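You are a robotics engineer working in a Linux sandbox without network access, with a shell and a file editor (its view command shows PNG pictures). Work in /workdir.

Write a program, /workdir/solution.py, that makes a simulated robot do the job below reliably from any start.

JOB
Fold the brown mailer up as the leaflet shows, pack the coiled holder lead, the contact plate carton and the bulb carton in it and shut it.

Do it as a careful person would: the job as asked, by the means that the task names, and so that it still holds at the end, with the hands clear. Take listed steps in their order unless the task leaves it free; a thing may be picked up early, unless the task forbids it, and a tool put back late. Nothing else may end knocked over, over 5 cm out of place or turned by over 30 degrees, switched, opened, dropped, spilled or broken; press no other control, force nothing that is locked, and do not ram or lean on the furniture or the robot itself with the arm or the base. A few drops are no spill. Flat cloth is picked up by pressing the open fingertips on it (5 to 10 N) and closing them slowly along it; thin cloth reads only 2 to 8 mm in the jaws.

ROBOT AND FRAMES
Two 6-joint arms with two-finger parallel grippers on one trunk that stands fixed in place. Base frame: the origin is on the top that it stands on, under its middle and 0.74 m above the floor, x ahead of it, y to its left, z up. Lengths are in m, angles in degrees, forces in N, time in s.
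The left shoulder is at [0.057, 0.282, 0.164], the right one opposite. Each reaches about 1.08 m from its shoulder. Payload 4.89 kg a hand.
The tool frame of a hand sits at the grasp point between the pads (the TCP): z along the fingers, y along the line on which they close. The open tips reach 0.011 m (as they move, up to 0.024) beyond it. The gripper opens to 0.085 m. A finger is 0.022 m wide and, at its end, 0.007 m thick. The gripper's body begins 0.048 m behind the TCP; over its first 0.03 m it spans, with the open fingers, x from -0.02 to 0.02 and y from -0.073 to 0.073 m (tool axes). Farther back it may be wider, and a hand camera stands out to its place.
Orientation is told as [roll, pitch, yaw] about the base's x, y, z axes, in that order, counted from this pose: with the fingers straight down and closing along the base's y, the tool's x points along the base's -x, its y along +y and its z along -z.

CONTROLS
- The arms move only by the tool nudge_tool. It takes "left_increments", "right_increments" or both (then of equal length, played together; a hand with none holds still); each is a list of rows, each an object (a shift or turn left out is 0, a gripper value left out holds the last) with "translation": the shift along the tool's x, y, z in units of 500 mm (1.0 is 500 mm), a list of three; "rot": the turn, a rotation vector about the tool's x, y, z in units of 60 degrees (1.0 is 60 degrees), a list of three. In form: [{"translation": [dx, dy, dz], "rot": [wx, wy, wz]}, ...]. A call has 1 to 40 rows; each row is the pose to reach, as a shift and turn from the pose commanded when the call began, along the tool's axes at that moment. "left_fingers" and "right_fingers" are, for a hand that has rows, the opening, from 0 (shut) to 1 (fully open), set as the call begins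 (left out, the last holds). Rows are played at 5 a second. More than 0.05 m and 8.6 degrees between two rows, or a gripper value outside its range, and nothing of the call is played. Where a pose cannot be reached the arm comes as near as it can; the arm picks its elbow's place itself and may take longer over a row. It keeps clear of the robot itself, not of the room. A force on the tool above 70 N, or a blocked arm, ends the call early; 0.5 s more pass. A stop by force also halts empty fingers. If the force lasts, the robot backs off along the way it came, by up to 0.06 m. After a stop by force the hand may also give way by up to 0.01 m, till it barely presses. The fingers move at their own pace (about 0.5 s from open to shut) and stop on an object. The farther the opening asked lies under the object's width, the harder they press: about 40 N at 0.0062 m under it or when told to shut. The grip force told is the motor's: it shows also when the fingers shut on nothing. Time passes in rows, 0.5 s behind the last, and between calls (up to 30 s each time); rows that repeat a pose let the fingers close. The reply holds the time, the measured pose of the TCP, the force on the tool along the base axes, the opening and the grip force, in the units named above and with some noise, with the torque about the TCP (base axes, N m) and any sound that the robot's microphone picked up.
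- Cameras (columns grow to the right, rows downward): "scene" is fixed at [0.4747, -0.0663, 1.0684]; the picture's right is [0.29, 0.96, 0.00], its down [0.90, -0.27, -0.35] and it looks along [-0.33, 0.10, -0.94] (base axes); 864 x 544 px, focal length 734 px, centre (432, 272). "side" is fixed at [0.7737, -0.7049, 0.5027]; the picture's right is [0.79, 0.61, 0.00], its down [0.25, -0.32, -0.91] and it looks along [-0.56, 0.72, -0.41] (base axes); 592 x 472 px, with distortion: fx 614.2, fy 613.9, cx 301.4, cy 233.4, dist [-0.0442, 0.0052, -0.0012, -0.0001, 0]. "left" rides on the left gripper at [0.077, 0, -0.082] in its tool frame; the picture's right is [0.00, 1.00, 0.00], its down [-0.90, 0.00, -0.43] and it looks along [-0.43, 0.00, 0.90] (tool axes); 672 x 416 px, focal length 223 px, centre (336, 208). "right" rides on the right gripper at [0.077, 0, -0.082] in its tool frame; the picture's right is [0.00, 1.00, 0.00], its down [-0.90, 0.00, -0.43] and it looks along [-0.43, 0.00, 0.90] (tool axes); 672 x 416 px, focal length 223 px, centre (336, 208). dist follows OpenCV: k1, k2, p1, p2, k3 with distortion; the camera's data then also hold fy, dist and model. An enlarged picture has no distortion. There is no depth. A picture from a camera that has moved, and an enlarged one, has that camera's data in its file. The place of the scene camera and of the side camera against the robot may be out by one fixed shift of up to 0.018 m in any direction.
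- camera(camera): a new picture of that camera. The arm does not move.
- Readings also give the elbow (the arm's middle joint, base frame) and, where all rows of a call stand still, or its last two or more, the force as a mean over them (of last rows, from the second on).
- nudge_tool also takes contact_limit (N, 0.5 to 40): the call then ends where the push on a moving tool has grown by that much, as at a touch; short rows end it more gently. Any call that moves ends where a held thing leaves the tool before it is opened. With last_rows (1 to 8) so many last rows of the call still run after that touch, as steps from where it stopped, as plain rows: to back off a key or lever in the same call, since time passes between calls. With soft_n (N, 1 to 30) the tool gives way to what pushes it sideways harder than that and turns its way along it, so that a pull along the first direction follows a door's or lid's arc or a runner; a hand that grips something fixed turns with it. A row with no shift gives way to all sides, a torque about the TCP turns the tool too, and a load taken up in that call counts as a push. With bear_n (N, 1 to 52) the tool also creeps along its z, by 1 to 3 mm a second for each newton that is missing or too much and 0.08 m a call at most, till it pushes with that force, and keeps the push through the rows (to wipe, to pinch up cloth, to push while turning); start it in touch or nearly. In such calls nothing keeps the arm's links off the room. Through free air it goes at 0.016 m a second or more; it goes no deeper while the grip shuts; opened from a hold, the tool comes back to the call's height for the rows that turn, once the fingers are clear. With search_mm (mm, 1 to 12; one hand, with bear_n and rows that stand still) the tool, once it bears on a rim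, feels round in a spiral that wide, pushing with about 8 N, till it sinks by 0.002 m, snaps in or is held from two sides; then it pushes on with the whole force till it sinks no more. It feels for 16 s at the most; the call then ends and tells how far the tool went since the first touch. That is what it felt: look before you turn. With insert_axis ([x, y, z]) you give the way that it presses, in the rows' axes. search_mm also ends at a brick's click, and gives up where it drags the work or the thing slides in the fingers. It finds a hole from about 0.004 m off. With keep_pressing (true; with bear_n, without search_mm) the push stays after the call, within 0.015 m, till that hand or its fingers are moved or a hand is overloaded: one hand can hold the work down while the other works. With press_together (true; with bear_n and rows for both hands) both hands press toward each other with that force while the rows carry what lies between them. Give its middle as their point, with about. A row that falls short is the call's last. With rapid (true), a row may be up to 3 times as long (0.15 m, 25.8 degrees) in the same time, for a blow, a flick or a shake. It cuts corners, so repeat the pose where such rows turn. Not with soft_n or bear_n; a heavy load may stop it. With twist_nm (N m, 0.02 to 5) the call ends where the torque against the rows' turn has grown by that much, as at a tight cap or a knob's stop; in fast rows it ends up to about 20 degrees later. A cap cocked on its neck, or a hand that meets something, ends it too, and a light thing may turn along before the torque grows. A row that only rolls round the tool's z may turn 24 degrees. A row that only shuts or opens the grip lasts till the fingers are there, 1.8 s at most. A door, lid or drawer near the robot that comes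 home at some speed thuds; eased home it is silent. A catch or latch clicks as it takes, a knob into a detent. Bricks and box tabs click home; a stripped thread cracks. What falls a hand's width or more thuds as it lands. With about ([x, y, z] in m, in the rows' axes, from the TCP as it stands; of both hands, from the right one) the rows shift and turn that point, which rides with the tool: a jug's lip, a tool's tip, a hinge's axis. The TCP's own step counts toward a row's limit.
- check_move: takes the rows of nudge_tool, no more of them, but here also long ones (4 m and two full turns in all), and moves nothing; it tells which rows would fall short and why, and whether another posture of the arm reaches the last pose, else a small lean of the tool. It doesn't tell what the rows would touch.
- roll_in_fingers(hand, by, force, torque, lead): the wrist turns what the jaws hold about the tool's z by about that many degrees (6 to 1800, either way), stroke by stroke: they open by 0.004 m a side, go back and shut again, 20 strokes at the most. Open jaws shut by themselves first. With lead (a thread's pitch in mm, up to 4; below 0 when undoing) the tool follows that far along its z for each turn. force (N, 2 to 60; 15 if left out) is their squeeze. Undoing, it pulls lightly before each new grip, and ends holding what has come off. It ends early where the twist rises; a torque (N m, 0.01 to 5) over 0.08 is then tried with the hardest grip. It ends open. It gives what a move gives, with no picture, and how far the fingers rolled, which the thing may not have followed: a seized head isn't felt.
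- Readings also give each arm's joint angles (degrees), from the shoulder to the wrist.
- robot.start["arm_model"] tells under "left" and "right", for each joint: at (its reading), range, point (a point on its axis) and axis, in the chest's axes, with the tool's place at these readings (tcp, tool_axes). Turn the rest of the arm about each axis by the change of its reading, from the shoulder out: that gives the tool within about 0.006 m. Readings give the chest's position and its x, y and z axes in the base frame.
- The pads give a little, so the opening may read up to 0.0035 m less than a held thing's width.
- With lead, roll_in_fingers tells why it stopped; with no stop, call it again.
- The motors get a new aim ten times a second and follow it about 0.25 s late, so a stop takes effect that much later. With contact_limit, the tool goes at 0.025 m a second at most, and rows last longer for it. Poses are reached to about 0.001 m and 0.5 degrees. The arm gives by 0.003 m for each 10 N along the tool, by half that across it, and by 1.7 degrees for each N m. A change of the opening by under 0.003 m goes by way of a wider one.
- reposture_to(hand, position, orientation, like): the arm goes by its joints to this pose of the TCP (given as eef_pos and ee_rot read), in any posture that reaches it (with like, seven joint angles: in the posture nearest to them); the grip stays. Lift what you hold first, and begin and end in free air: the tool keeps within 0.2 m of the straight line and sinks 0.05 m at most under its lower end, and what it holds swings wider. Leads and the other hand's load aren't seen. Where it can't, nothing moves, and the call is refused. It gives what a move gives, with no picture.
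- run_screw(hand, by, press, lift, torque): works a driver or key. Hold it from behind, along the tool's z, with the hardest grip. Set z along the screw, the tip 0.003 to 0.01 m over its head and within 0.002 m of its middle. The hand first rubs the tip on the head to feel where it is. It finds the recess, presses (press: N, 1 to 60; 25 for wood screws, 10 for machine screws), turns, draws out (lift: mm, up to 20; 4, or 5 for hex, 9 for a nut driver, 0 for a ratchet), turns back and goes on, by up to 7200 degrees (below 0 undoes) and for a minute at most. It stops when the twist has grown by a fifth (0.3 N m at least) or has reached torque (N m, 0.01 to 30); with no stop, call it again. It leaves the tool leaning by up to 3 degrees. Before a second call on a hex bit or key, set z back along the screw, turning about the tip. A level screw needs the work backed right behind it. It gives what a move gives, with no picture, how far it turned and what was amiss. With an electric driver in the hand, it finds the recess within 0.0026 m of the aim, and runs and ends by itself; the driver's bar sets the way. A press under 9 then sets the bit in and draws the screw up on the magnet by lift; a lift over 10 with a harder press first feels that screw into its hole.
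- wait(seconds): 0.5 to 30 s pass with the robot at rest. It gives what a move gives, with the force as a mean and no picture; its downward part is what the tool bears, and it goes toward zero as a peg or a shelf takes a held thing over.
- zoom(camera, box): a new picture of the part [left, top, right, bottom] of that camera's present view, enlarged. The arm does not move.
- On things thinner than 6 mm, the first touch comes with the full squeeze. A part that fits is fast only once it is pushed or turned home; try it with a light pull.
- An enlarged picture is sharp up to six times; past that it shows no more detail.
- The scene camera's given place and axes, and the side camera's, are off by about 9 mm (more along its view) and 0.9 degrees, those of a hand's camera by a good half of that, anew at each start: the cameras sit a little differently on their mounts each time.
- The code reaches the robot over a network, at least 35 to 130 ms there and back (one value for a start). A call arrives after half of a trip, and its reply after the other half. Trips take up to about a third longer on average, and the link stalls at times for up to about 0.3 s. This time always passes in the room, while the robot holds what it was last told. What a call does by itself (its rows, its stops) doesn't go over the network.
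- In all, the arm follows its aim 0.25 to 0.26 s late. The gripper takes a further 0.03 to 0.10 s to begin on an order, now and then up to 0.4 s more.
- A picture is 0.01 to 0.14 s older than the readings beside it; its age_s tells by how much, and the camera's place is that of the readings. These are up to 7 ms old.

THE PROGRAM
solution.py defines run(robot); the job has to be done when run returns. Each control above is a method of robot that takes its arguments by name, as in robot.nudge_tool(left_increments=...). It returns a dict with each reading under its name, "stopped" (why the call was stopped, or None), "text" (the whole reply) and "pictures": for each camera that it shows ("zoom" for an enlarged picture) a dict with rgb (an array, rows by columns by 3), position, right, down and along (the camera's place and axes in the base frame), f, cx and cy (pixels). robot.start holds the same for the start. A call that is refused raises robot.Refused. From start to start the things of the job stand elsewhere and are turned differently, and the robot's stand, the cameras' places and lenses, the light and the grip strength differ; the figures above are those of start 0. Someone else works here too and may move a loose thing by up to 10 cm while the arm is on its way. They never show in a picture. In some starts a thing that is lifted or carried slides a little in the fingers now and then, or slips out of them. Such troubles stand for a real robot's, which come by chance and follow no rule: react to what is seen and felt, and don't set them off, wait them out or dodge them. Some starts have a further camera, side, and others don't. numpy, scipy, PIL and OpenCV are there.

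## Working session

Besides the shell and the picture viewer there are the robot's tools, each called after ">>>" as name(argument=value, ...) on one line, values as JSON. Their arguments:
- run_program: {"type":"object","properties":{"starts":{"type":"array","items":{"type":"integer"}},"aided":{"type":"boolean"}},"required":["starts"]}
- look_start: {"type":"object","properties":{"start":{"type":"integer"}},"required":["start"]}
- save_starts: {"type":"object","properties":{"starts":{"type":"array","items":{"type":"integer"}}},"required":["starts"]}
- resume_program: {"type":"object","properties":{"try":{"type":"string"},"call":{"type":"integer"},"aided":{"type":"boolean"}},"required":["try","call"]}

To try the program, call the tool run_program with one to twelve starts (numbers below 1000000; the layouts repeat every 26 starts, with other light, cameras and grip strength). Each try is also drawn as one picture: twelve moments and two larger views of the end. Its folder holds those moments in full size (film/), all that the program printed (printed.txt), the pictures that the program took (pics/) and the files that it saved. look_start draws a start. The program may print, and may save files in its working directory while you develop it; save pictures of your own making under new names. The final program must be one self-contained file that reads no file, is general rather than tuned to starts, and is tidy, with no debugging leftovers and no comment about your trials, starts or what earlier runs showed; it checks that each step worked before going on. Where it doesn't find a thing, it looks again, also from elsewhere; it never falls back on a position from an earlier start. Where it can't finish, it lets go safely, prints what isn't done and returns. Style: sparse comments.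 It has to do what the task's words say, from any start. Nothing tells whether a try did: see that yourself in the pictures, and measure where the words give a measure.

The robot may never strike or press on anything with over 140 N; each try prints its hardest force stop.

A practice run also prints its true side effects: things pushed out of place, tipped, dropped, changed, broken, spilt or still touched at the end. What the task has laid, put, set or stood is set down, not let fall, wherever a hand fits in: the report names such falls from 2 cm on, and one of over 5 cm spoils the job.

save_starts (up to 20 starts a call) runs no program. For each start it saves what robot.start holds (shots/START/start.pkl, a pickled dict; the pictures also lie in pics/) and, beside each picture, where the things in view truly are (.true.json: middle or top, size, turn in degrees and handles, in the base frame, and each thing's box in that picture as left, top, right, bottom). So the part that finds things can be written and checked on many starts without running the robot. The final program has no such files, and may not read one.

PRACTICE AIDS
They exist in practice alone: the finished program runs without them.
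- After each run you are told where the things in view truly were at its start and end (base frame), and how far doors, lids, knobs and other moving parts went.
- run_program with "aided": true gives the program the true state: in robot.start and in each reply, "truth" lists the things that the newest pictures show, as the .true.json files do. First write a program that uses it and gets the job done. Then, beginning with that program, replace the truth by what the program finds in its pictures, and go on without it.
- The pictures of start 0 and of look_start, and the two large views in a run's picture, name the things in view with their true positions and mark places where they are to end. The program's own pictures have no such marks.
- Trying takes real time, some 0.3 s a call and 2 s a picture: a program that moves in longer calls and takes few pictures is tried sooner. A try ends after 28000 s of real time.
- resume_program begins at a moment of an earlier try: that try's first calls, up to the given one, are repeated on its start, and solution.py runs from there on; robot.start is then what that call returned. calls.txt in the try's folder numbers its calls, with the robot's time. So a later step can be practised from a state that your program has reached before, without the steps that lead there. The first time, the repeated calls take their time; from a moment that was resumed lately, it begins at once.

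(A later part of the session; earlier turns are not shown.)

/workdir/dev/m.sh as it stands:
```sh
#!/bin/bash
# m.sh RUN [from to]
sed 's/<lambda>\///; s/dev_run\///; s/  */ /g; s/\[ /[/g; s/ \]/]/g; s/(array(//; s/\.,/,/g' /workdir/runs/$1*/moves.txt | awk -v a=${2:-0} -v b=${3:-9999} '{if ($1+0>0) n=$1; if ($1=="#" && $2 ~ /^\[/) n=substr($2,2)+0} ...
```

>>> run_program(starts=[13003,14048,15089,16130,17171,18212,19253,20294], aided=true)

```text
start 13003: the program ran to its end; ended at 766 s after 449 calls; force stops 0; side effects: none; picture: runs/077_start13003/film.png
truly, at the start (base frame, m): brown mailer middle [0.197, 0.097, 0.002], turned 111.0 degrees; coiled holder lead middle [0.021, -0.194, 0.009], turned -16.0 degrees; brown mailer inside top [0.193, 0.096, 0.003], turned 111.0 degrees; contact plate carton middle [0.019, 0.272, 0.01], turned -164.0 degrees; bulb carton middle [0.187, 0.359, 0.014], turned -138.0 degrees; brown mailer left front ear middle [0.306, 0.029, 0.002], turned to -0.0 degrees (shut 90.0, open 0.0); brown mailer front wall middle [0.27, 0.125, 0.002], turned to 0.0 degrees (shut 90.0, open 0.0); brown mailer left outer wall middle [0.237, -0.006, 0.002], turned to -0.0 degrees (shut 90.0, open 0.0); brown mailer left wall top middle [0.248, -0.035, 0.002], turned to -0.0 degrees (shut 90.0, open 0.0); brown mailer left inner wall middle [0.258, -0.063, 0.002], turned to -0.0 degrees (shut 90.0, open 0.0); brown mailer right front ear middle [0.233, 0.22, 0.002], turned to -0.0 degrees (shut 90.0, open 0.0); brown mailer left back ear middle [0.161, -0.026, 0.002], turned to 0.0 degrees (shut 90.0, open 0.0); brown mailer right outer wall middle [0.157, 0.201, 0.002], turned to -0.0 degrees (shut 90.0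, open 0.0)
truly, at the end (base frame, m): brown mailer middle [0.22, 0.003, 0.002], turned 90.0 degrees; brown mailer right wall top middle [0.219, 0.083, 0.056], turned to 92.1 degrees (shut 90.0, open 0.0); brown mailer left wall top middle [0.22, -0.078, 0.056], turned to 91.3 degrees (shut 90.0, open 0.0); brown mailer right outer wall middle [0.219, 0.086, 0.029], turned to 89.5 degrees (shut 90.0, open 0.0); brown mailer right inner wall middle [0.219, 0.079, 0.03], turned to 87.1 degrees (shut 90.0, open 0.0); brown mailer left outer wall middle [0.22, -0.081, 0.029], turned to 89.5 degrees (shut 90.0, open 0.0); brown mailer right lid wing middle [0.219, 0.073, 0.035], turned to 93.7 degrees (shut 90.0, open 0.0); brown mailer left inner wall middle [0.22, -0.074, 0.03], turned to 88.0 degrees (shut 90.0, open 0.0); brown mailer left lid wing middle [0.22, -0.068, 0.035], turned to 93.7 degrees (shut 90.0, open 0.0); brown mailer front wall middle [0.272, 0.003, 0.029], turned to 89.0 degrees (shut 90.0, open 0.0); brown mailer tuck flap middle [0.269, 0.003, 0.029], turned to 88.9 degrees (shut 90.0, open 0.0); brown mailer lid middle [0.219, 0.003, 0.055], turned to 90.6 degrees (shut 90.0, open 0.0); brown mailer back wall middle [0.169, 0.002, 0.029], turned to 91.4 degrees (shut 90.0, open 0.0); red banded flat plug middle [0.235, -0.595, 0.008], turned 90.0 degrees
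truly, parts that move: brown mailer left front ear turns from 90 (shut) to 0 (open) degrees: -0 at the start, -14.9 to 171.2 on the way, 89.8 at the end; brown mailer front wall turns from 90 (shut) to 0 (open) degrees: 0 at the start, 0 to 143.6 on the way, 89 at the end; brown mailer left outer wall turns from 90 (shut) to 0 (open) degrees: -0 at the start, -2.3 to 91 on the way, 89.5 at the end; brown mailer left wall top turns from 90 (shut) to 0 (open) degrees: -0 at the start, -0.7 to 93.7 on the way, 91.3 at the end; brown mailer left inner wall turns from 90 (shut) to 0 (open) degrees: -0 at the start, -0.2 to 108.7 on the way, 88 at the end; brown mailer right front ear turns from 90 (shut) to 0 (open) degrees: -0 at the start, -14.9 to 171.7 on the way, 89.5 at the end; brown mailer left back ear turns from 90 (shut) to 0 (open) degrees: 0 at the start, -8.1 to 163.3 on the way, 89.8 at the end; brown mailer right outer wall turns from 90 (shut) to 0 (open) degrees: -0 at the start, -0 to 90.8 on the way, 89.5 at the end
DONE 445

start 14048: the program ran to its end; ended at 720 s after 389 calls; force stops 0; side effects: none; picture: runs/077_start14048/film.png
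truly, at the start (base frame, m): brown mailer middle [0.217, -0.008, 0.002], turned 94.0 degrees; coiled holder lead middle [0.235, -0.31, 0.009], turned 139.0 degrees; brown mailer inside top [0.213, -0.008, 0.003], turned 94.0 degrees; contact plate carton middle [0.072, 0.213, 0.01], turned 41.0 degrees; bulb carton middle [0.227, 0.257, 0.014], turned 71.0 degrees; brown mailer left front ear middle [0.302, -0.104, 0.002], turned to -0.0 degrees (shut 90.0, open 0.0); brown mailer front wall middle [0.296, -0.002, 0.002], turned to 0.0 degrees (shut 90.0, open 0.0)
truly, at the end (base frame, m): brown mailer middle [0.273, 0.003, 0.002], turned 89.0 degrees; brown mailer right wall top middle [0.275, 0.083, 0.056], turned to 92.2 degrees (shut 90.0, open 0.0); brown mailer left wall top middle [0.272, -0.078, 0.056], turned to 91.6 degrees (shut 90.0, open 0.0); brown mailer right outer wall middle [0.275, 0.086, 0.029], turned to 89.5 degrees (shut 90.0, open 0.0); brown mailer left outer wall middle [0.272, -0.081, 0.029], turned to 89.5 degrees (shut 90.0, open 0.0); brown mailer right inner wall middle [0.275, 0.079, 0.03], turned to 87.0 degrees (shut 90.0, open 0.0); brown mailer right lid wing middle [0.274, 0.073, 0.035], turned to 93.4 degrees (shut 90.0, open 0.0); brown mailer left inner wall middle [0.272, -0.074, 0.03], turned to 87.6 degrees (shut 90.0, open 0.0); brown mailer left lid wing middle [0.272, -0.068, 0.035], turned to 93.0 degrees (shut 90.0, open 0.0); brown mailer lid middle [0.273, 0.003, 0.055], turned to 90.9 degrees (shut 90.0, open 0.0); brown mailer front wall middle [0.325, 0.002, 0.029], turned to 89.0 degrees (shut 90.0, open 0.0); brown mailer tuck flap middle [0.322, 0.002, 0.029], turned to 88.7 degrees (shut 90.0, open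 0.0); brown mailer back wall middle [0.223, 0.004, 0.029], turned to 91.4 degrees (shut 90.0, open 0.0); red banded flat plug middle [0.285, -0.645, 0.008], turned 90.0 degrees
truly, parts that move: brown mailer left front ear turns from 90 (shut) to 0 (open) degrees: -0 at the start, -14.7 to 172 on the way, 89.8 at the end; brown mailer front wall turns from 90 (shut) to 0 (open) degrees: 0 at the start, 0 to 143.5 on the way, 89 at the end; brown mailer left inner wall turns from 90 (shut) to 0 (open) degrees: -0 at the start, -0.2 to 104.2 on the way, 87.6 at the end; brown mailer left wall top turns from 90 (shut) to 0 (open) degrees: -0 at the start, -0.6 to 95.1 on the way, 91.6 at the end; brown mailer left outer wall turns from 90 (shut) to 0 (open) degrees: -0 at the start, -2.5 to 90.9 on the way, 89.5 at the end; brown mailer left back ear turns from 90 (shut) to 0 (open) degrees: 0 at the start, -8.7 to 158.6 on the way, 90 at the end; brown mailer left lid wing turns from 90 (shut) to 0 (open) degrees: 0 at the start, -9.6 to 168.8 on the way, 93 at the end; brown mailer back wall turns from 90 (shut) to 0 (open) degrees: -0 at the start, -0 to 141.1 on the way, 91.4 at the end
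DONE 385

start 15089: the program ran to its end; ended at 247 s after 183 calls; force stops 0; side effects: none; picture: runs/077_start15089/film.png
truly, at the start (base frame, m): brown mailer middle [0.158, -0.027, 0.002], turned 79.0 degrees; coiled holder lead middle [0.014, -0.274, 0.009], turned -178.0 degrees; brown mailer inside top [0.154, -0.027, 0.003], turned 79.0 degrees; contact plate carton middle [0.22, 0.241, 0.01], turned -70.0 degrees; bulb carton middle [0.122, 0.244, 0.014], turned -101.0 degrees
truly, at the end (base frame, m): brown mailer middle [0.158, -0.027, 0.002], turned 79.0 degrees; coiled holder lead middle [-0.012, -0.326, 0.009], turned 175.0 degrees; brown mailer inside top [0.154, -0.027, 0.003], turned 79.0 degrees; contact plate carton middle [0.216, 0.272, 0.01], turned -44.0 degrees; bulb carton middle [0.247, 0.369, 0.014], turned -15.0 degrees; brown mailer left front ear middle [0.215, -0.143, 0.002], turned to -0.0 degrees (shut 90.0, open 0.0); brown mailer right inner wall middle [0.191, 0.141, 0.002], turned to -0.0 degrees (shut 90.0, open 0.0); brown mailer right wall top middle [0.185, 0.112, 0.002], turned to -0.0 degrees (shut 90.0, open 0.0); brown mailer right front ear middle [0.254, 0.058, 0.002], turned to -0.0 degrees (shut 90.0, open 0.0); brown mailer left inner wall middle [0.125, -0.196, 0.002], turned to -0.0 degrees (shut 90.0, open 0.0); brown mailer left wall top middle [0.131, -0.167, 0.002], turned to -0.0 degrees (shut 90.0, open 0.0); brown mailer left outer wall middle [0.137, -0.136, 0.002], turned to -0.0 degrees (shut 90.0, open 0.0); brown mailer right outer wall middle [0.18, 0.082, 0.002], turned to -0.0 degrees (shut 90.0, open 0.0); brown mailer front wall middle [0.235, -0.043,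 0.002], turned to 0.0 degrees (shut 90.0, open 0.0); brown mailer right back ear middle [0.102, 0.088, 0.002], turned to 0.0 degrees (shut 90.0, open 0.0); brown mailer left back ear middle [0.062, -0.113, 0.002], turned to 0.0 degrees (shut 90.0, open 0.0)
truly, parts that move: brown mailer left front ear turns from 90 (shut) to 0 (open) degrees: -0 at the start, -0 to -0 on the way, -0 at the end; brown mailer left inner wall turns from 90 (shut) to 0 (open) degrees: -0 at the start, -0 to -0 on the way, -0 at the end; brown mailer left wall top turns from 90 (shut) to 0 (open) degrees: -0 at the start, -0 to -0 on the way, -0 at the end; brown mailer left outer wall turns from 90 (shut) to 0 (open) degrees: -0 at the start, -0 to -0 on the way, -0 at the end; brown mailer front wall turns from 90 (shut) to 0 (open) degrees: 0 at the start, 0 to 0 on the way, 0 at the end; brown mailer left back ear turns from 90 (shut) to 0 (open) degrees: 0 at the start, 0 to 0 on the way, 0 at the end; brown mailer right front ear turns from 90 (shut) to 0 (open) degrees: -0 at the start, -0 to -0 on the way, -0 at the end; brown mailer back wall turns from 90 (shut) to 0 (open) degrees: -0 at the start, -0 to -0 on the way, -0 at the end
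TROUBLE 1 call 97 clear_table:1219/<genexpr>:1219/park:1203/find:696
Trying to make room for the flaps: the coiled holder lead is not found.
TROUBLE 1 call 134 <genexpr>:1219/park:1199/take:1112/find:696
Trying to make room for the flaps: the coiled holder lead is not found.
TROUBLE 1 call 173 <genexpr>:1219/park:1199/take:1112/find:696
Trying to make room for the flaps: the coiled holder lead is not found.
GAVE UP 1

start 16130: the program ran to its end; ended at 708 s after 388 calls; force stops 0; side effects: none; picture: runs/077_start16130/film.png
truly, at the start (base frame, m): brown mailer middle [0.199, -0.047, 0.002], turned 126.0 degrees; coiled holder lead middle [0.17, -0.282, 0.009], turned 52.0 degrees; brown mailer inside top [0.195, -0.049, 0.003], turned 126.0 degrees; contact plate carton middle [0.25, 0.259, 0.01], turned 82.0 degrees; bulb carton middle [0.256, 0.163, 0.014], turned -53.0 degrees; brown mailer left front ear middle [0.322, -0.084, 0.002], turned to -0.0 degrees (shut 90.0, open 0.0); brown mailer left inner wall middle [0.3, -0.186, 0.002], turned to -0.0 degrees (shut 90.0, open 0.0); brown mailer left wall top middle [0.282, -0.161, 0.002], turned to -0.0 degrees (shut 90.0, open 0.0); brown mailer left outer wall middle [0.264, -0.136, 0.002], turned to -0.0 degrees (shut 90.0, open 0.0); brown mailer front wall middle [0.262, 0.0, 0.002], turned to 0.0 degrees (shut 90.0, open 0.0); brown mailer left back ear middle [0.196, -0.175, 0.002], turned to 0.0 degrees (shut 90.0, open 0.0)
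truly, at the end (base frame, m): brown mailer middle [0.273, 0.002, 0.002], turned 90.0 degrees; brown mailer right wall top middle [0.273, 0.082, 0.056], turned to 91.2 degrees (shut 90.0, open 0.0); brown mailer left wall top middle [0.273, -0.078, 0.057], turned to 90.4 degrees (shut 90.0, open 0.0); brown mailer right outer wall middle [0.273, 0.085, 0.029], turned to 89.5 degrees (shut 90.0, open 0.0); brown mailer left outer wall middle [0.273, -0.082, 0.029], turned to 89.5 degrees (shut 90.0, open 0.0); brown mailer right inner wall middle [0.273, 0.078, 0.03], turned to 88.0 degrees (shut 90.0, open 0.0); brown mailer right lid wing middle [0.272, 0.073, 0.035], turned to 93.7 degrees (shut 90.0, open 0.0); brown mailer left inner wall middle [0.273, -0.075, 0.03], turned to 88.9 degrees (shut 90.0, open 0.0); brown mailer left lid wing middle [0.272, -0.069, 0.035], turned to 93.5 degrees (shut 90.0, open 0.0); brown mailer lid middle [0.272, 0.002, 0.055], turned to 90.6 degrees (shut 90.0, open 0.0); brown mailer front wall middle [0.325, 0.002, 0.029], turned to 89.0 degrees (shut 90.0, open 0.0); brown mailer tuck flap middle [0.322, 0.002, 0.029], turned to 89.0 degrees (shut 90.0, open 0.0); brown mailer back wall middle [0.222, 0.002, 0.029], turned to 91.4 degrees (shut 90.0, open 0.0); red banded flat plug middle [0.285, -0.645, 0.008], turned 90.0 degrees
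truly, parts that move: brown mailer left front ear turns from 90 (shut) to 0 (open) degrees: -0 at the start, -13 to 171.3 on the way, 89.5 at the end; brown mailer left inner wall turns from 90 (shut) to 0 (open) degrees: -0 at the start, -0 to 109.7 on the way, 88.9 at the end; brown mailer left wall top turns from 90 (shut) to 0 (open) degrees: -0 at the start, -0 to 93.6 on the way, 90.4 at the end; brown mailer left outer wall turns from 90 (shut) to 0 (open) degrees: -0 at the start, -2.3 to 91 on the way, 89.5 at the end; brown mailer front wall turns from 90 (shut) to 0 (open) degrees: 0 at the start, 0 to 142.7 on the way, 89 at the end; brown mailer left back ear turns from 90 (shut) to 0 (open) degrees: 0 at the start, -6.1 to 163.5 on the way, 89.4 at the end; brown mailer left lid wing turns from 90 (shut) to 0 (open) degrees: 0 at the start, -10.1 to 168.9 on the way, 93.5 at the end; brown mailer back wall turns from 90 (shut) to 0 (open) degrees: -0 at the start, -0 to 139.2 on the way, 91.4 at the end
DONE 384

start 17171: the program ran to its end; ended at 773 s after 434 calls; force stops 0; side effects: none; picture: runs/077_start17171/film.png
truly, at the start (base frame, m): brown mailer middle [0.183, -0.003, 0.002], turned 101.0 degrees; coiled holder lead middle [0.233, -0.263, 0.009], turned -46.0 degrees; brown mailer inside top [0.179, -0.004, 0.003], turned 101.0 degrees; contact plate carton middle [0.264, 0.269, 0.01], turned 152.0 degrees; bulb carton middle [0.279, 0.168, 0.014], turned 156.0 degrees; brown mailer left front ear middle [0.278, -0.089, 0.002], turned to -0.0 degrees (shut 90.0, open 0.0)
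truly, at the end (base frame, m): brown mailer middle [0.278, 0.007, 0.002], turned 88.0 degrees; brown mailer right wall top middle [0.281, 0.087, 0.057], turned to 90.9 degrees (shut 90.0, open 0.0); brown mailer left wall top middle [0.276, -0.073, 0.057], turned to 90.4 degrees (shut 90.0, open 0.0); brown mailer right outer wall middle [0.281, 0.091, 0.029], turned to 89.5 degrees (shut 90.0, open 0.0); brown mailer right inner wall middle [0.281, 0.084, 0.03], turned to 88.3 degrees (shut 90.0, open 0.0); brown mailer right lid wing middle [0.281, 0.078, 0.037], turned to 93.5 degrees (shut 90.0, open 0.0); brown mailer left outer wall middle [0.276, -0.076, 0.029], turned to 89.5 degrees (shut 90.0, open 0.0); brown mailer left inner wall middle [0.276, -0.069, 0.03], turned to 88.8 degrees (shut 90.0, open 0.0); brown mailer left lid wing middle [0.276, -0.063, 0.037], turned to 93.8 degrees (shut 90.0, open 0.0); brown mailer lid middle [0.278, 0.007, 0.057], turned to 88.5 degrees (shut 90.0, open 0.0); brown mailer tuck flap middle [0.327, 0.006, 0.033], turned to 91.1 degrees (shut 90.0, open 0.0); brown mailer front wall middle [0.33, 0.006, 0.029], turned to 89.0 degrees (shut 90.0, open 0.0); brown mailer back wall middle [0.228, 0.009, 0.029], turned to 91.4 degrees (shut 90.0, open 0.0); red banded flat plug middle [0.285, -0.645, 0.008], turned 90.0 degrees
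truly, parts that move: brown mailer left front ear turns from 90 (shut) to 0 (open) degrees: -0 at the start, -14.8 to 170.4 on the way, 89.6 at the end; brown mailer left inner wall turns from 90 (shut) to 0 (open) degrees: -0 at the start, -0 to 110.4 on the way, 88.8 at the end; brown mailer left wall top turns from 90 (shut) to 0 (open) degrees: -0 at the start, -0.1 to 94.7 on the way, 90.4 at the end; brown mailer left outer wall turns from 90 (shut) to 0 (open) degrees: -0 at the start, -1.4 to 91 on the way, 89.5 at the end; brown mailer left back ear turns from 90 (shut) to 0 (open) degrees: 0 at the start, -6.3 to 163.7 on the way, 89.6 at the end; brown mailer front wall turns from 90 (shut) to 0 (open) degrees: 0 at the start, 0 to 143.5 on the way, 89 at the end; brown mailer left lid wing turns from 90 (shut) to 0 (open) degrees: 0 at the start, -7.7 to 170.7 on the way, 93.8 at the end; brown mailer back wall turns from 90 (shut) to 0 (open) degrees: -0 at the start, -0.1 to 139.3 on the way, 91.4 at the end
DONE 430

start 18212: the program ran to its end; ended at 752 s after 411 calls; force stops 0; side effects: none; picture: runs/077_start18212/film.png
truly, at the start (base frame, m): brown mailer middle [0.159, -0.015, 0.002], turned 96.0 degrees; coiled holder lead middle [0.273, -0.225, 0.009], turned -159.0 degrees; brown mailer inside top [0.155, -0.016, 0.003], turned 96.0 degrees; contact plate carton middle [0.157, 0.271, 0.01], turned -76.0 degrees; bulb carton middle [0.073, 0.25, 0.014], turned 2.0 degrees; brown mailer left front ear middle [0.246, -0.109, 0.002], turned to -0.0 degrees (shut 90.0, open 0.0); brown mailer front wall middle [0.237, -0.007, 0.002], turned to 0.0 degrees (shut 90.0, open 0.0)
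truly, at the end (base frame, m): brown mailer right wall top middle [0.27, 0.083, 0.056], turned to 92.6 degrees (shut 90.0, open 0.0); brown mailer left wall top middle [0.272, -0.077, 0.057], turned to 90.7 degrees (shut 90.0, open 0.0); brown mailer right outer wall middle [0.27, 0.087, 0.029], turned to 89.5 degrees (shut 90.0, open 0.0); brown mailer left outer wall middle [0.272, -0.08, 0.029], turned to 89.5 degrees (shut 90.0, open 0.0); brown mailer right inner wall middle [0.27, 0.08, 0.03], turned to 86.7 degrees (shut 90.0, open 0.0); brown mailer right lid wing middle [0.27, 0.074, 0.035], turned to 94.5 degrees (shut 90.0, open 0.0); brown mailer left inner wall middle [0.272, -0.073, 0.03], turned to 88.5 degrees (shut 90.0, open 0.0); brown mailer left lid wing middle [0.272, -0.068, 0.035], turned to 93.1 degrees (shut 90.0, open 0.0); brown mailer front wall middle [0.323, 0.004, 0.029], turned to 89.0 degrees (shut 90.0, open 0.0); brown mailer tuck flap middle [0.32, 0.004, 0.029], turned to 88.9 degrees (shut 90.0, open 0.0); brown mailer lid middle [0.271, 0.003, 0.055], turned to 90.6 degrees (shut 90.0, open 0.0); brown mailer back wall middle [0.22, 0.002, 0.029], turned to 91.4 degrees (shut 90.0, open 0.0); red banded flat plug middle [0.285, -0.595, 0.008], turned 90.0 degrees; red lamp lead middle [0.135, -0.595, 0.004]
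truly, parts that move: brown mailer left front ear turns from 90 (shut) to 0 (open) degrees: -0 at the start, -14.1 to 170.6 on the way, 89.6 at the end; brown mailer front wall turns from 90 (shut) to 0 (open) degrees: 0 at the start, 0 to 143.2 on the way, 89 at the end; brown mailer left inner wall turns from 90 (shut) to 0 (open) degrees: -0 at the start, -0 to 110.2 on the way, 88.5 at the end; brown mailer left wall top turns from 90 (shut) to 0 (open) degrees: -0 at the start, -0 to 95.2 on the way, 90.7 at the end; brown mailer left outer wall turns from 90 (shut) to 0 (open) degrees: -0 at the start, -1.9 to 91 on the way, 89.5 at the end; brown mailer left back ear turns from 90 (shut) to 0 (open) degrees: 0 at the start, -6.3 to 162.1 on the way, 89.5 at the end; brown mailer back wall turns from 90 (shut) to 0 (open) degrees: -0 at the start, -0 to 139.5 on the way, 91.4 at the end; brown mailer left lid wing turns from 90 (shut) to 0 (open) degrees: 0 at the start, -10.4 to 171.1 on the way, 93.1 at the end
DONE 407

start 19253: the program ran to its end; ended at 753 s after 433 calls; force stops 0; side effects: none; picture: runs/077_start19253/film.png
truly, at the start (base frame, m): brown mailer middle [0.157, -0.02, 0.002], turned 109.0 degrees; coiled holder lead middle [0.136, -0.281, 0.009], turned 105.0 degrees; brown mailer inside top [0.153, -0.022, 0.003], turned 109.0 degrees; contact plate carton middle [0.032, 0.294, 0.01], turned 9.0 degrees; bulb carton middle [0.254, 0.176, 0.014], turned -143.0 degrees; brown mailer left front ear middle [0.264, -0.091, 0.002], turned to -0.0 degrees (shut 90.0, open 0.0)
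truly, at the end (base frame, m): brown mailer middle [0.222, 0.004, 0.002], turned 90.0 degrees; brown mailer right wall top middle [0.222, 0.084, 0.056], turned to 92.4 degrees (shut 90.0, open 0.0); brown mailer left wall top middle [0.222, -0.076, 0.056], turned to 91.3 degrees (shut 90.0, open 0.0); brown mailer right outer wall middle [0.222, 0.087, 0.029], turned to 89.5 degrees (shut 90.0, open 0.0); brown mailer left outer wall middle [0.222, -0.08, 0.029], turned to 89.5 degrees (shut 90.0, open 0.0); brown mailer right inner wall middle [0.222, 0.08, 0.03], turned to 86.8 degrees (shut 90.0, open 0.0); brown mailer right lid wing middle [0.222, 0.074, 0.035], turned to 94.4 degrees (shut 90.0, open 0.0); brown mailer left inner wall middle [0.222, -0.072, 0.03], turned to 87.9 degrees (shut 90.0, open 0.0); brown mailer left lid wing middle [0.222, -0.067, 0.035], turned to 92.8 degrees (shut 90.0, open 0.0); brown mailer front wall middle [0.274, 0.004, 0.029], turned to 89.0 degrees (shut 90.0, open 0.0); brown mailer lid middle [0.222, 0.004, 0.055], turned to 90.9 degrees (shut 90.0, open 0.0); brown mailer back wall middle [0.171, 0.004, 0.029], turned to 91.4 degrees (shut 90.0, open 0.0); red banded flat plug middle [0.235, -0.595, 0.008], turned 90.0 degrees; blue banded flat plug middle [0.235, -0.67, 0.008], turned 90.0 degrees
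truly, parts that move: brown mailer left front ear turns from 90 (shut) to 0 (open) degrees: -0 at the start, -14.9 to 171.8 on the way, 89.9 at the end; brown mailer left inner wall turns from 90 (shut) to 0 (open) degrees: -0 at the start, -0 to 109.5 on the way, 87.9 at the end; brown mailer left wall top turns from 90 (shut) to 0 (open) degrees: -0 at the start, -0 to 93.3 on the way, 91.3 at the end; brown mailer left outer wall turns from 90 (shut) to 0 (open) degrees: -0 at the start, -2.2 to 90.9 on the way, 89.5 at the end; brown mailer left back ear turns from 90 (shut) to 0 (open) degrees: 0 at the start, -6.8 to 163.4 on the way, 90 at the end; brown mailer front wall turns from 90 (shut) to 0 (open) degrees: 0 at the start, 0 to 143.6 on the way, 89 at the end; brown mailer left lid wing turns from 90 (shut) to 0 (open) degrees: 0 at the start, -0.7 to 169.4 on the way, 92.8 at the end; brown mailer back wall turns from 90 (shut) to 0 (open) degrees: -0 at the start, -0 to 139.5 on the way, 91.4 at the end
DONE 429

start 20294: the program ran to its end; ended at 751 s after 430 calls; force stops 0; side effects: none; picture: runs/077_start20294/film.png
truly, at the start (base frame, m): brown mailer middle [0.237, -0.002, 0.002], turned 117.0 degrees; coiled holder lead middle [0.094, -0.273, 0.009], turned 113.0 degrees; brown mailer inside top [0.233, -0.004, 0.003], turned 117.0 degrees; contact plate carton middle [0.098, 0.234, 0.01], turned -46.0 degrees; bulb carton middle [0.261, 0.217, 0.014], turned -17.0 degrees; brown mailer left front ear middle [0.352, -0.059, 0.002], turned to -0.0 degrees (shut 90.0, open 0.0); brown mailer left inner wall middle [0.314, -0.156, 0.002], turned to -0.0 degrees (shut 90.0, open 0.0); brown mailer left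 wall top middle [0.301, -0.129, 0.002], turned to -0.0 degrees (shut 90.0, open 0.0); brown mailer left outer wall middle [0.287, -0.101, 0.002], turned to -0.0 degrees (shut 90.0, open 0.0); brown mailer front wall middle [0.307, 0.033, 0.002], turned to 0.0 degrees (shut 90.0, open 0.0); brown mailer right front ear middle [0.26, 0.124, 0.002], turned to -0.0 degrees (shut 90.0, open 0.0)
truly, at the end (base frame, m): brown mailer middle [0.272, 0.002, 0.002], turned 90.0 degrees; brown mailer right wall top middle [0.272, 0.082, 0.057], turned to 90.8 degrees (shut 90.0, open 0.0); brown mailer left wall top middle [0.272, -0.078, 0.057], turned to 89.5 degrees (shut 90.0, open 0.0); brown mailer right outer wall middle [0.272, 0.086, 0.029], turned to 89.5 degrees (shut 90.0, open 0.0); brown mailer left outer wall middle [0.272, -0.081, 0.029], turned to 89.5 degrees (shut 90.0, open 0.0); brown mailer right inner wall middle [0.272, 0.079, 0.03], turned to 88.5 degrees (shut 90.0, open 0.0); brown mailer right lid wing middle [0.272, 0.073, 0.035], turned to 94.5 degrees (shut 90.0, open 0.0); brown mailer left inner wall middle [0.272, -0.074, 0.03], turned to 89.8 degrees (shut 90.0, open 0.0); brown mailer left lid wing middle [0.271, -0.068, 0.035], turned to 94.2 degrees (shut 90.0, open 0.0); brown mailer lid middle [0.272, 0.002, 0.055], turned to 90.8 degrees (shut 90.0, open 0.0); brown mailer front wall middle [0.324, 0.002, 0.029], turned to 89.0 degrees (shut 90.0, open 0.0); brown mailer tuck flap middle [0.321, 0.002, 0.029], turned to 88.7 degrees (shut 90.0, open 0.0); brown mailer back wall middle [0.221, 0.002, 0.029], turned to 91.4 degrees (shut 90.0, open 0.0)
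truly, parts that move: brown mailer left front ear turns from 90 (shut) to 0 (open) degrees: -0 at the start, -14.2 to 167.9 on the way, 89.9 at the end; brown mailer left inner wall turns from 90 (shut) to 0 (open) degrees: -0 at the start, -0 to 112.2 on the way, 89.8 at the end; brown mailer left wall top turns from 90 (shut) to 0 (open) degrees: -0 at the start, -0 to 93.9 on the way, 89.5 at the end; brown mailer left outer wall turns from 90 (shut) to 0 (open) degrees: -0 at the start, -2.5 to 90.8 on the way, 89.5 at the end; brown mailer front wall turns from 90 (shut) to 0 (open) degrees: 0 at the start, 0 to 143.3 on the way, 89 at the end; brown mailer right front ear turns from 90 (shut) to 0 (open) degrees: -0 at the start, -14.2 to 171.8 on the way, 89.4 at the end; brown mailer left back ear turns from 90 (shut) to 0 (open) degrees: 0 at the start, -7 to 160.4 on the way, 89.9 at the end; brown mailer left lid wing turns from 90 (shut) to 0 (open) degrees: 0 at the start, -10 to 171.4 on the way, 94.2 at the end
DONE 426
```

```bash
cd /workdir; grep -E "spot coile" runs/077_start15089/log.txt | sed 's/  */ /g' | cut -c1-110; for r in runs/077*; do echo $r $(grep -c drag $r/moves.txt) $(grep -c "park/take" $r/moves.txt) $(grep -c TROUBLE $r/log.txt) $(grep -c None $r/log.txt) $(grep -A14 "== 13" $r/log.txt | grep spot | sed 's/  */ /g; s/.*spot//; s/l1.*local//; s/true.*\]),//' | tr '\n' ' '); done; W=130 dev/m.sh 077_start17171 418 428 | grep -v "^#"
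```

```text
 [19] spot coile r8 [ 12.6 -273.9 0. ] true (array([ 14., -274., 9.]), -178.0)
 [72] spot coile r1 [ 13.2 -271.5 0. ] true (array([ 14., -274., 9.]), -178.0)
 [78] spot coile r1 None true (array([ -12., -326., 9.]), 175.0)
 [88] spot coile r4 None true (array([ -12., -326., 9.]), 175.0)
 [97] spot coile l4 None true (array([ -12., -326., 9.]), 175.0)
 [116] spot coile r1 None true (array([ -12., -326., 9.]), 175.0)
 [125] spot coile r4 None true (array([ -12., -326., 9.]), 175.0)
 [134] spot coile l4 None true (array([ -12., -326., 9.]), 175.0)
 [155] spot coile r1 None true (array([ -12., -326., 9.]), 175.0)
 [164] spot coile r4 None true (array([ -12., -326., 9.]), 175.0)
 [173] spot coile l4 None true (array([ -12., -326., 9.]), 175.0)
runs/077_start13003 0 20 0 0 coile [ -9.9 -37.7] -61.0) conta [-7.6 45. ] -177.0) bulb [-4. 0.7] -180.0)
runs/077_start14048 0 10 0 0 coile [-12.3 -36.4] 128.0) conta [-7.3 45.4] 0.0) bulb [-4.7 10.5] 0.0)
runs/077_start15089 0 18 3 9
runs/077_start16130 0 10 0 0 coile [-11.9 -36.7] 22.0) conta [-8.3 47.3] 4.0) bulb [-4.7 4.4] 0.0)
runs/077_start17171 0 16 0 0 coile [-12.5 -36.7] -71.0) conta [-9.7 43.2] -175.0) bulb [-4.1 1.9] 180.0)
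runs/077_start18212 0 15 0 0 coile [-12.2 -38.3] 179.0) conta [-9. 42.7] 0.0) bulb [-5.6 2.4] 0.0)
runs/077_start19253 0 15 0 0 coile [-12.7 -38. ] 81.0) conta [-8.7 46.5] 3.0) bulb [-1.1 1. ] 180.0)
runs/077_start20294 0 15 0 0 coile [-14.6 -40.6] 54.0) conta [-8.7 46.4] 0.0) bulb [-2.6 0.5] 0.0)
418 shut/lower_lid l [18.3 11.5 94.7] F[3.5 1.3 3.4] o33.9 g2 r [5.3 -86.7 56.] F[-0.4 -1.1 17.2] o62.3 g5
419 shut/lower_lid l [24.8 10.6 74.2] F[4. 2.6 3.4] o35.3 g3 r [5.2 -86.7 56.] F[-1.2 0.3 17.9] o62.2 g5
420 shut/lower_lid l [33.8 10.3 81.8] F[-0.2 -0.2 3.2] o42.1 g1 r [5.2 -86.7 56.] F[-0.4 -1.3 16.3] o62.4 g5
421 shut/lower_lid l [36.5 10.9 61.7] F[0.8 0.7 3.1] o41.7 g0 r [5.2 -86.8 56.] F[-0.9 -0.1 17.7] o62.4 g6
422 shut/lower_lid r [5.4 -86.7 56.1] F[-0.9 -0.6 16.5] o62.4 g6
423 shut/lower_lid l [32.8 9.9 133.3] F[-0.3 -0.9 -0.4] o41.7 g0 r [5.4 -86.7 56.1] F[-1. -1.5 16.6] o62.4 g5
424 shut/square_up l [-83.3 28.4 97.] F[-0.8 0.3 0.] o0.0 g16 r [6.5 -86.9 55.5] F[1.9 -1. 15.6] o61.7 g4
425 shut/rest l [77.1 260.6 151.1] F[0.2 -0.4 -0.7] o84.6 g0 r [6.4 -86.9 55.4] F[0.7 -0.6 14.6] o61.7 g4
426 shut/release r [5.7 -94.1 76.1] F[-0.1 -0.5 0.1] o60.0 g0
427 shut/release r [3.9 -112.2 117.9] F[-0.2 -0.7 -0.2] o60.0 g0
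428 release/rest r [73.9 -267.8 148.9] F[0.8 -0.2 -0.4] o85.3 g0
```

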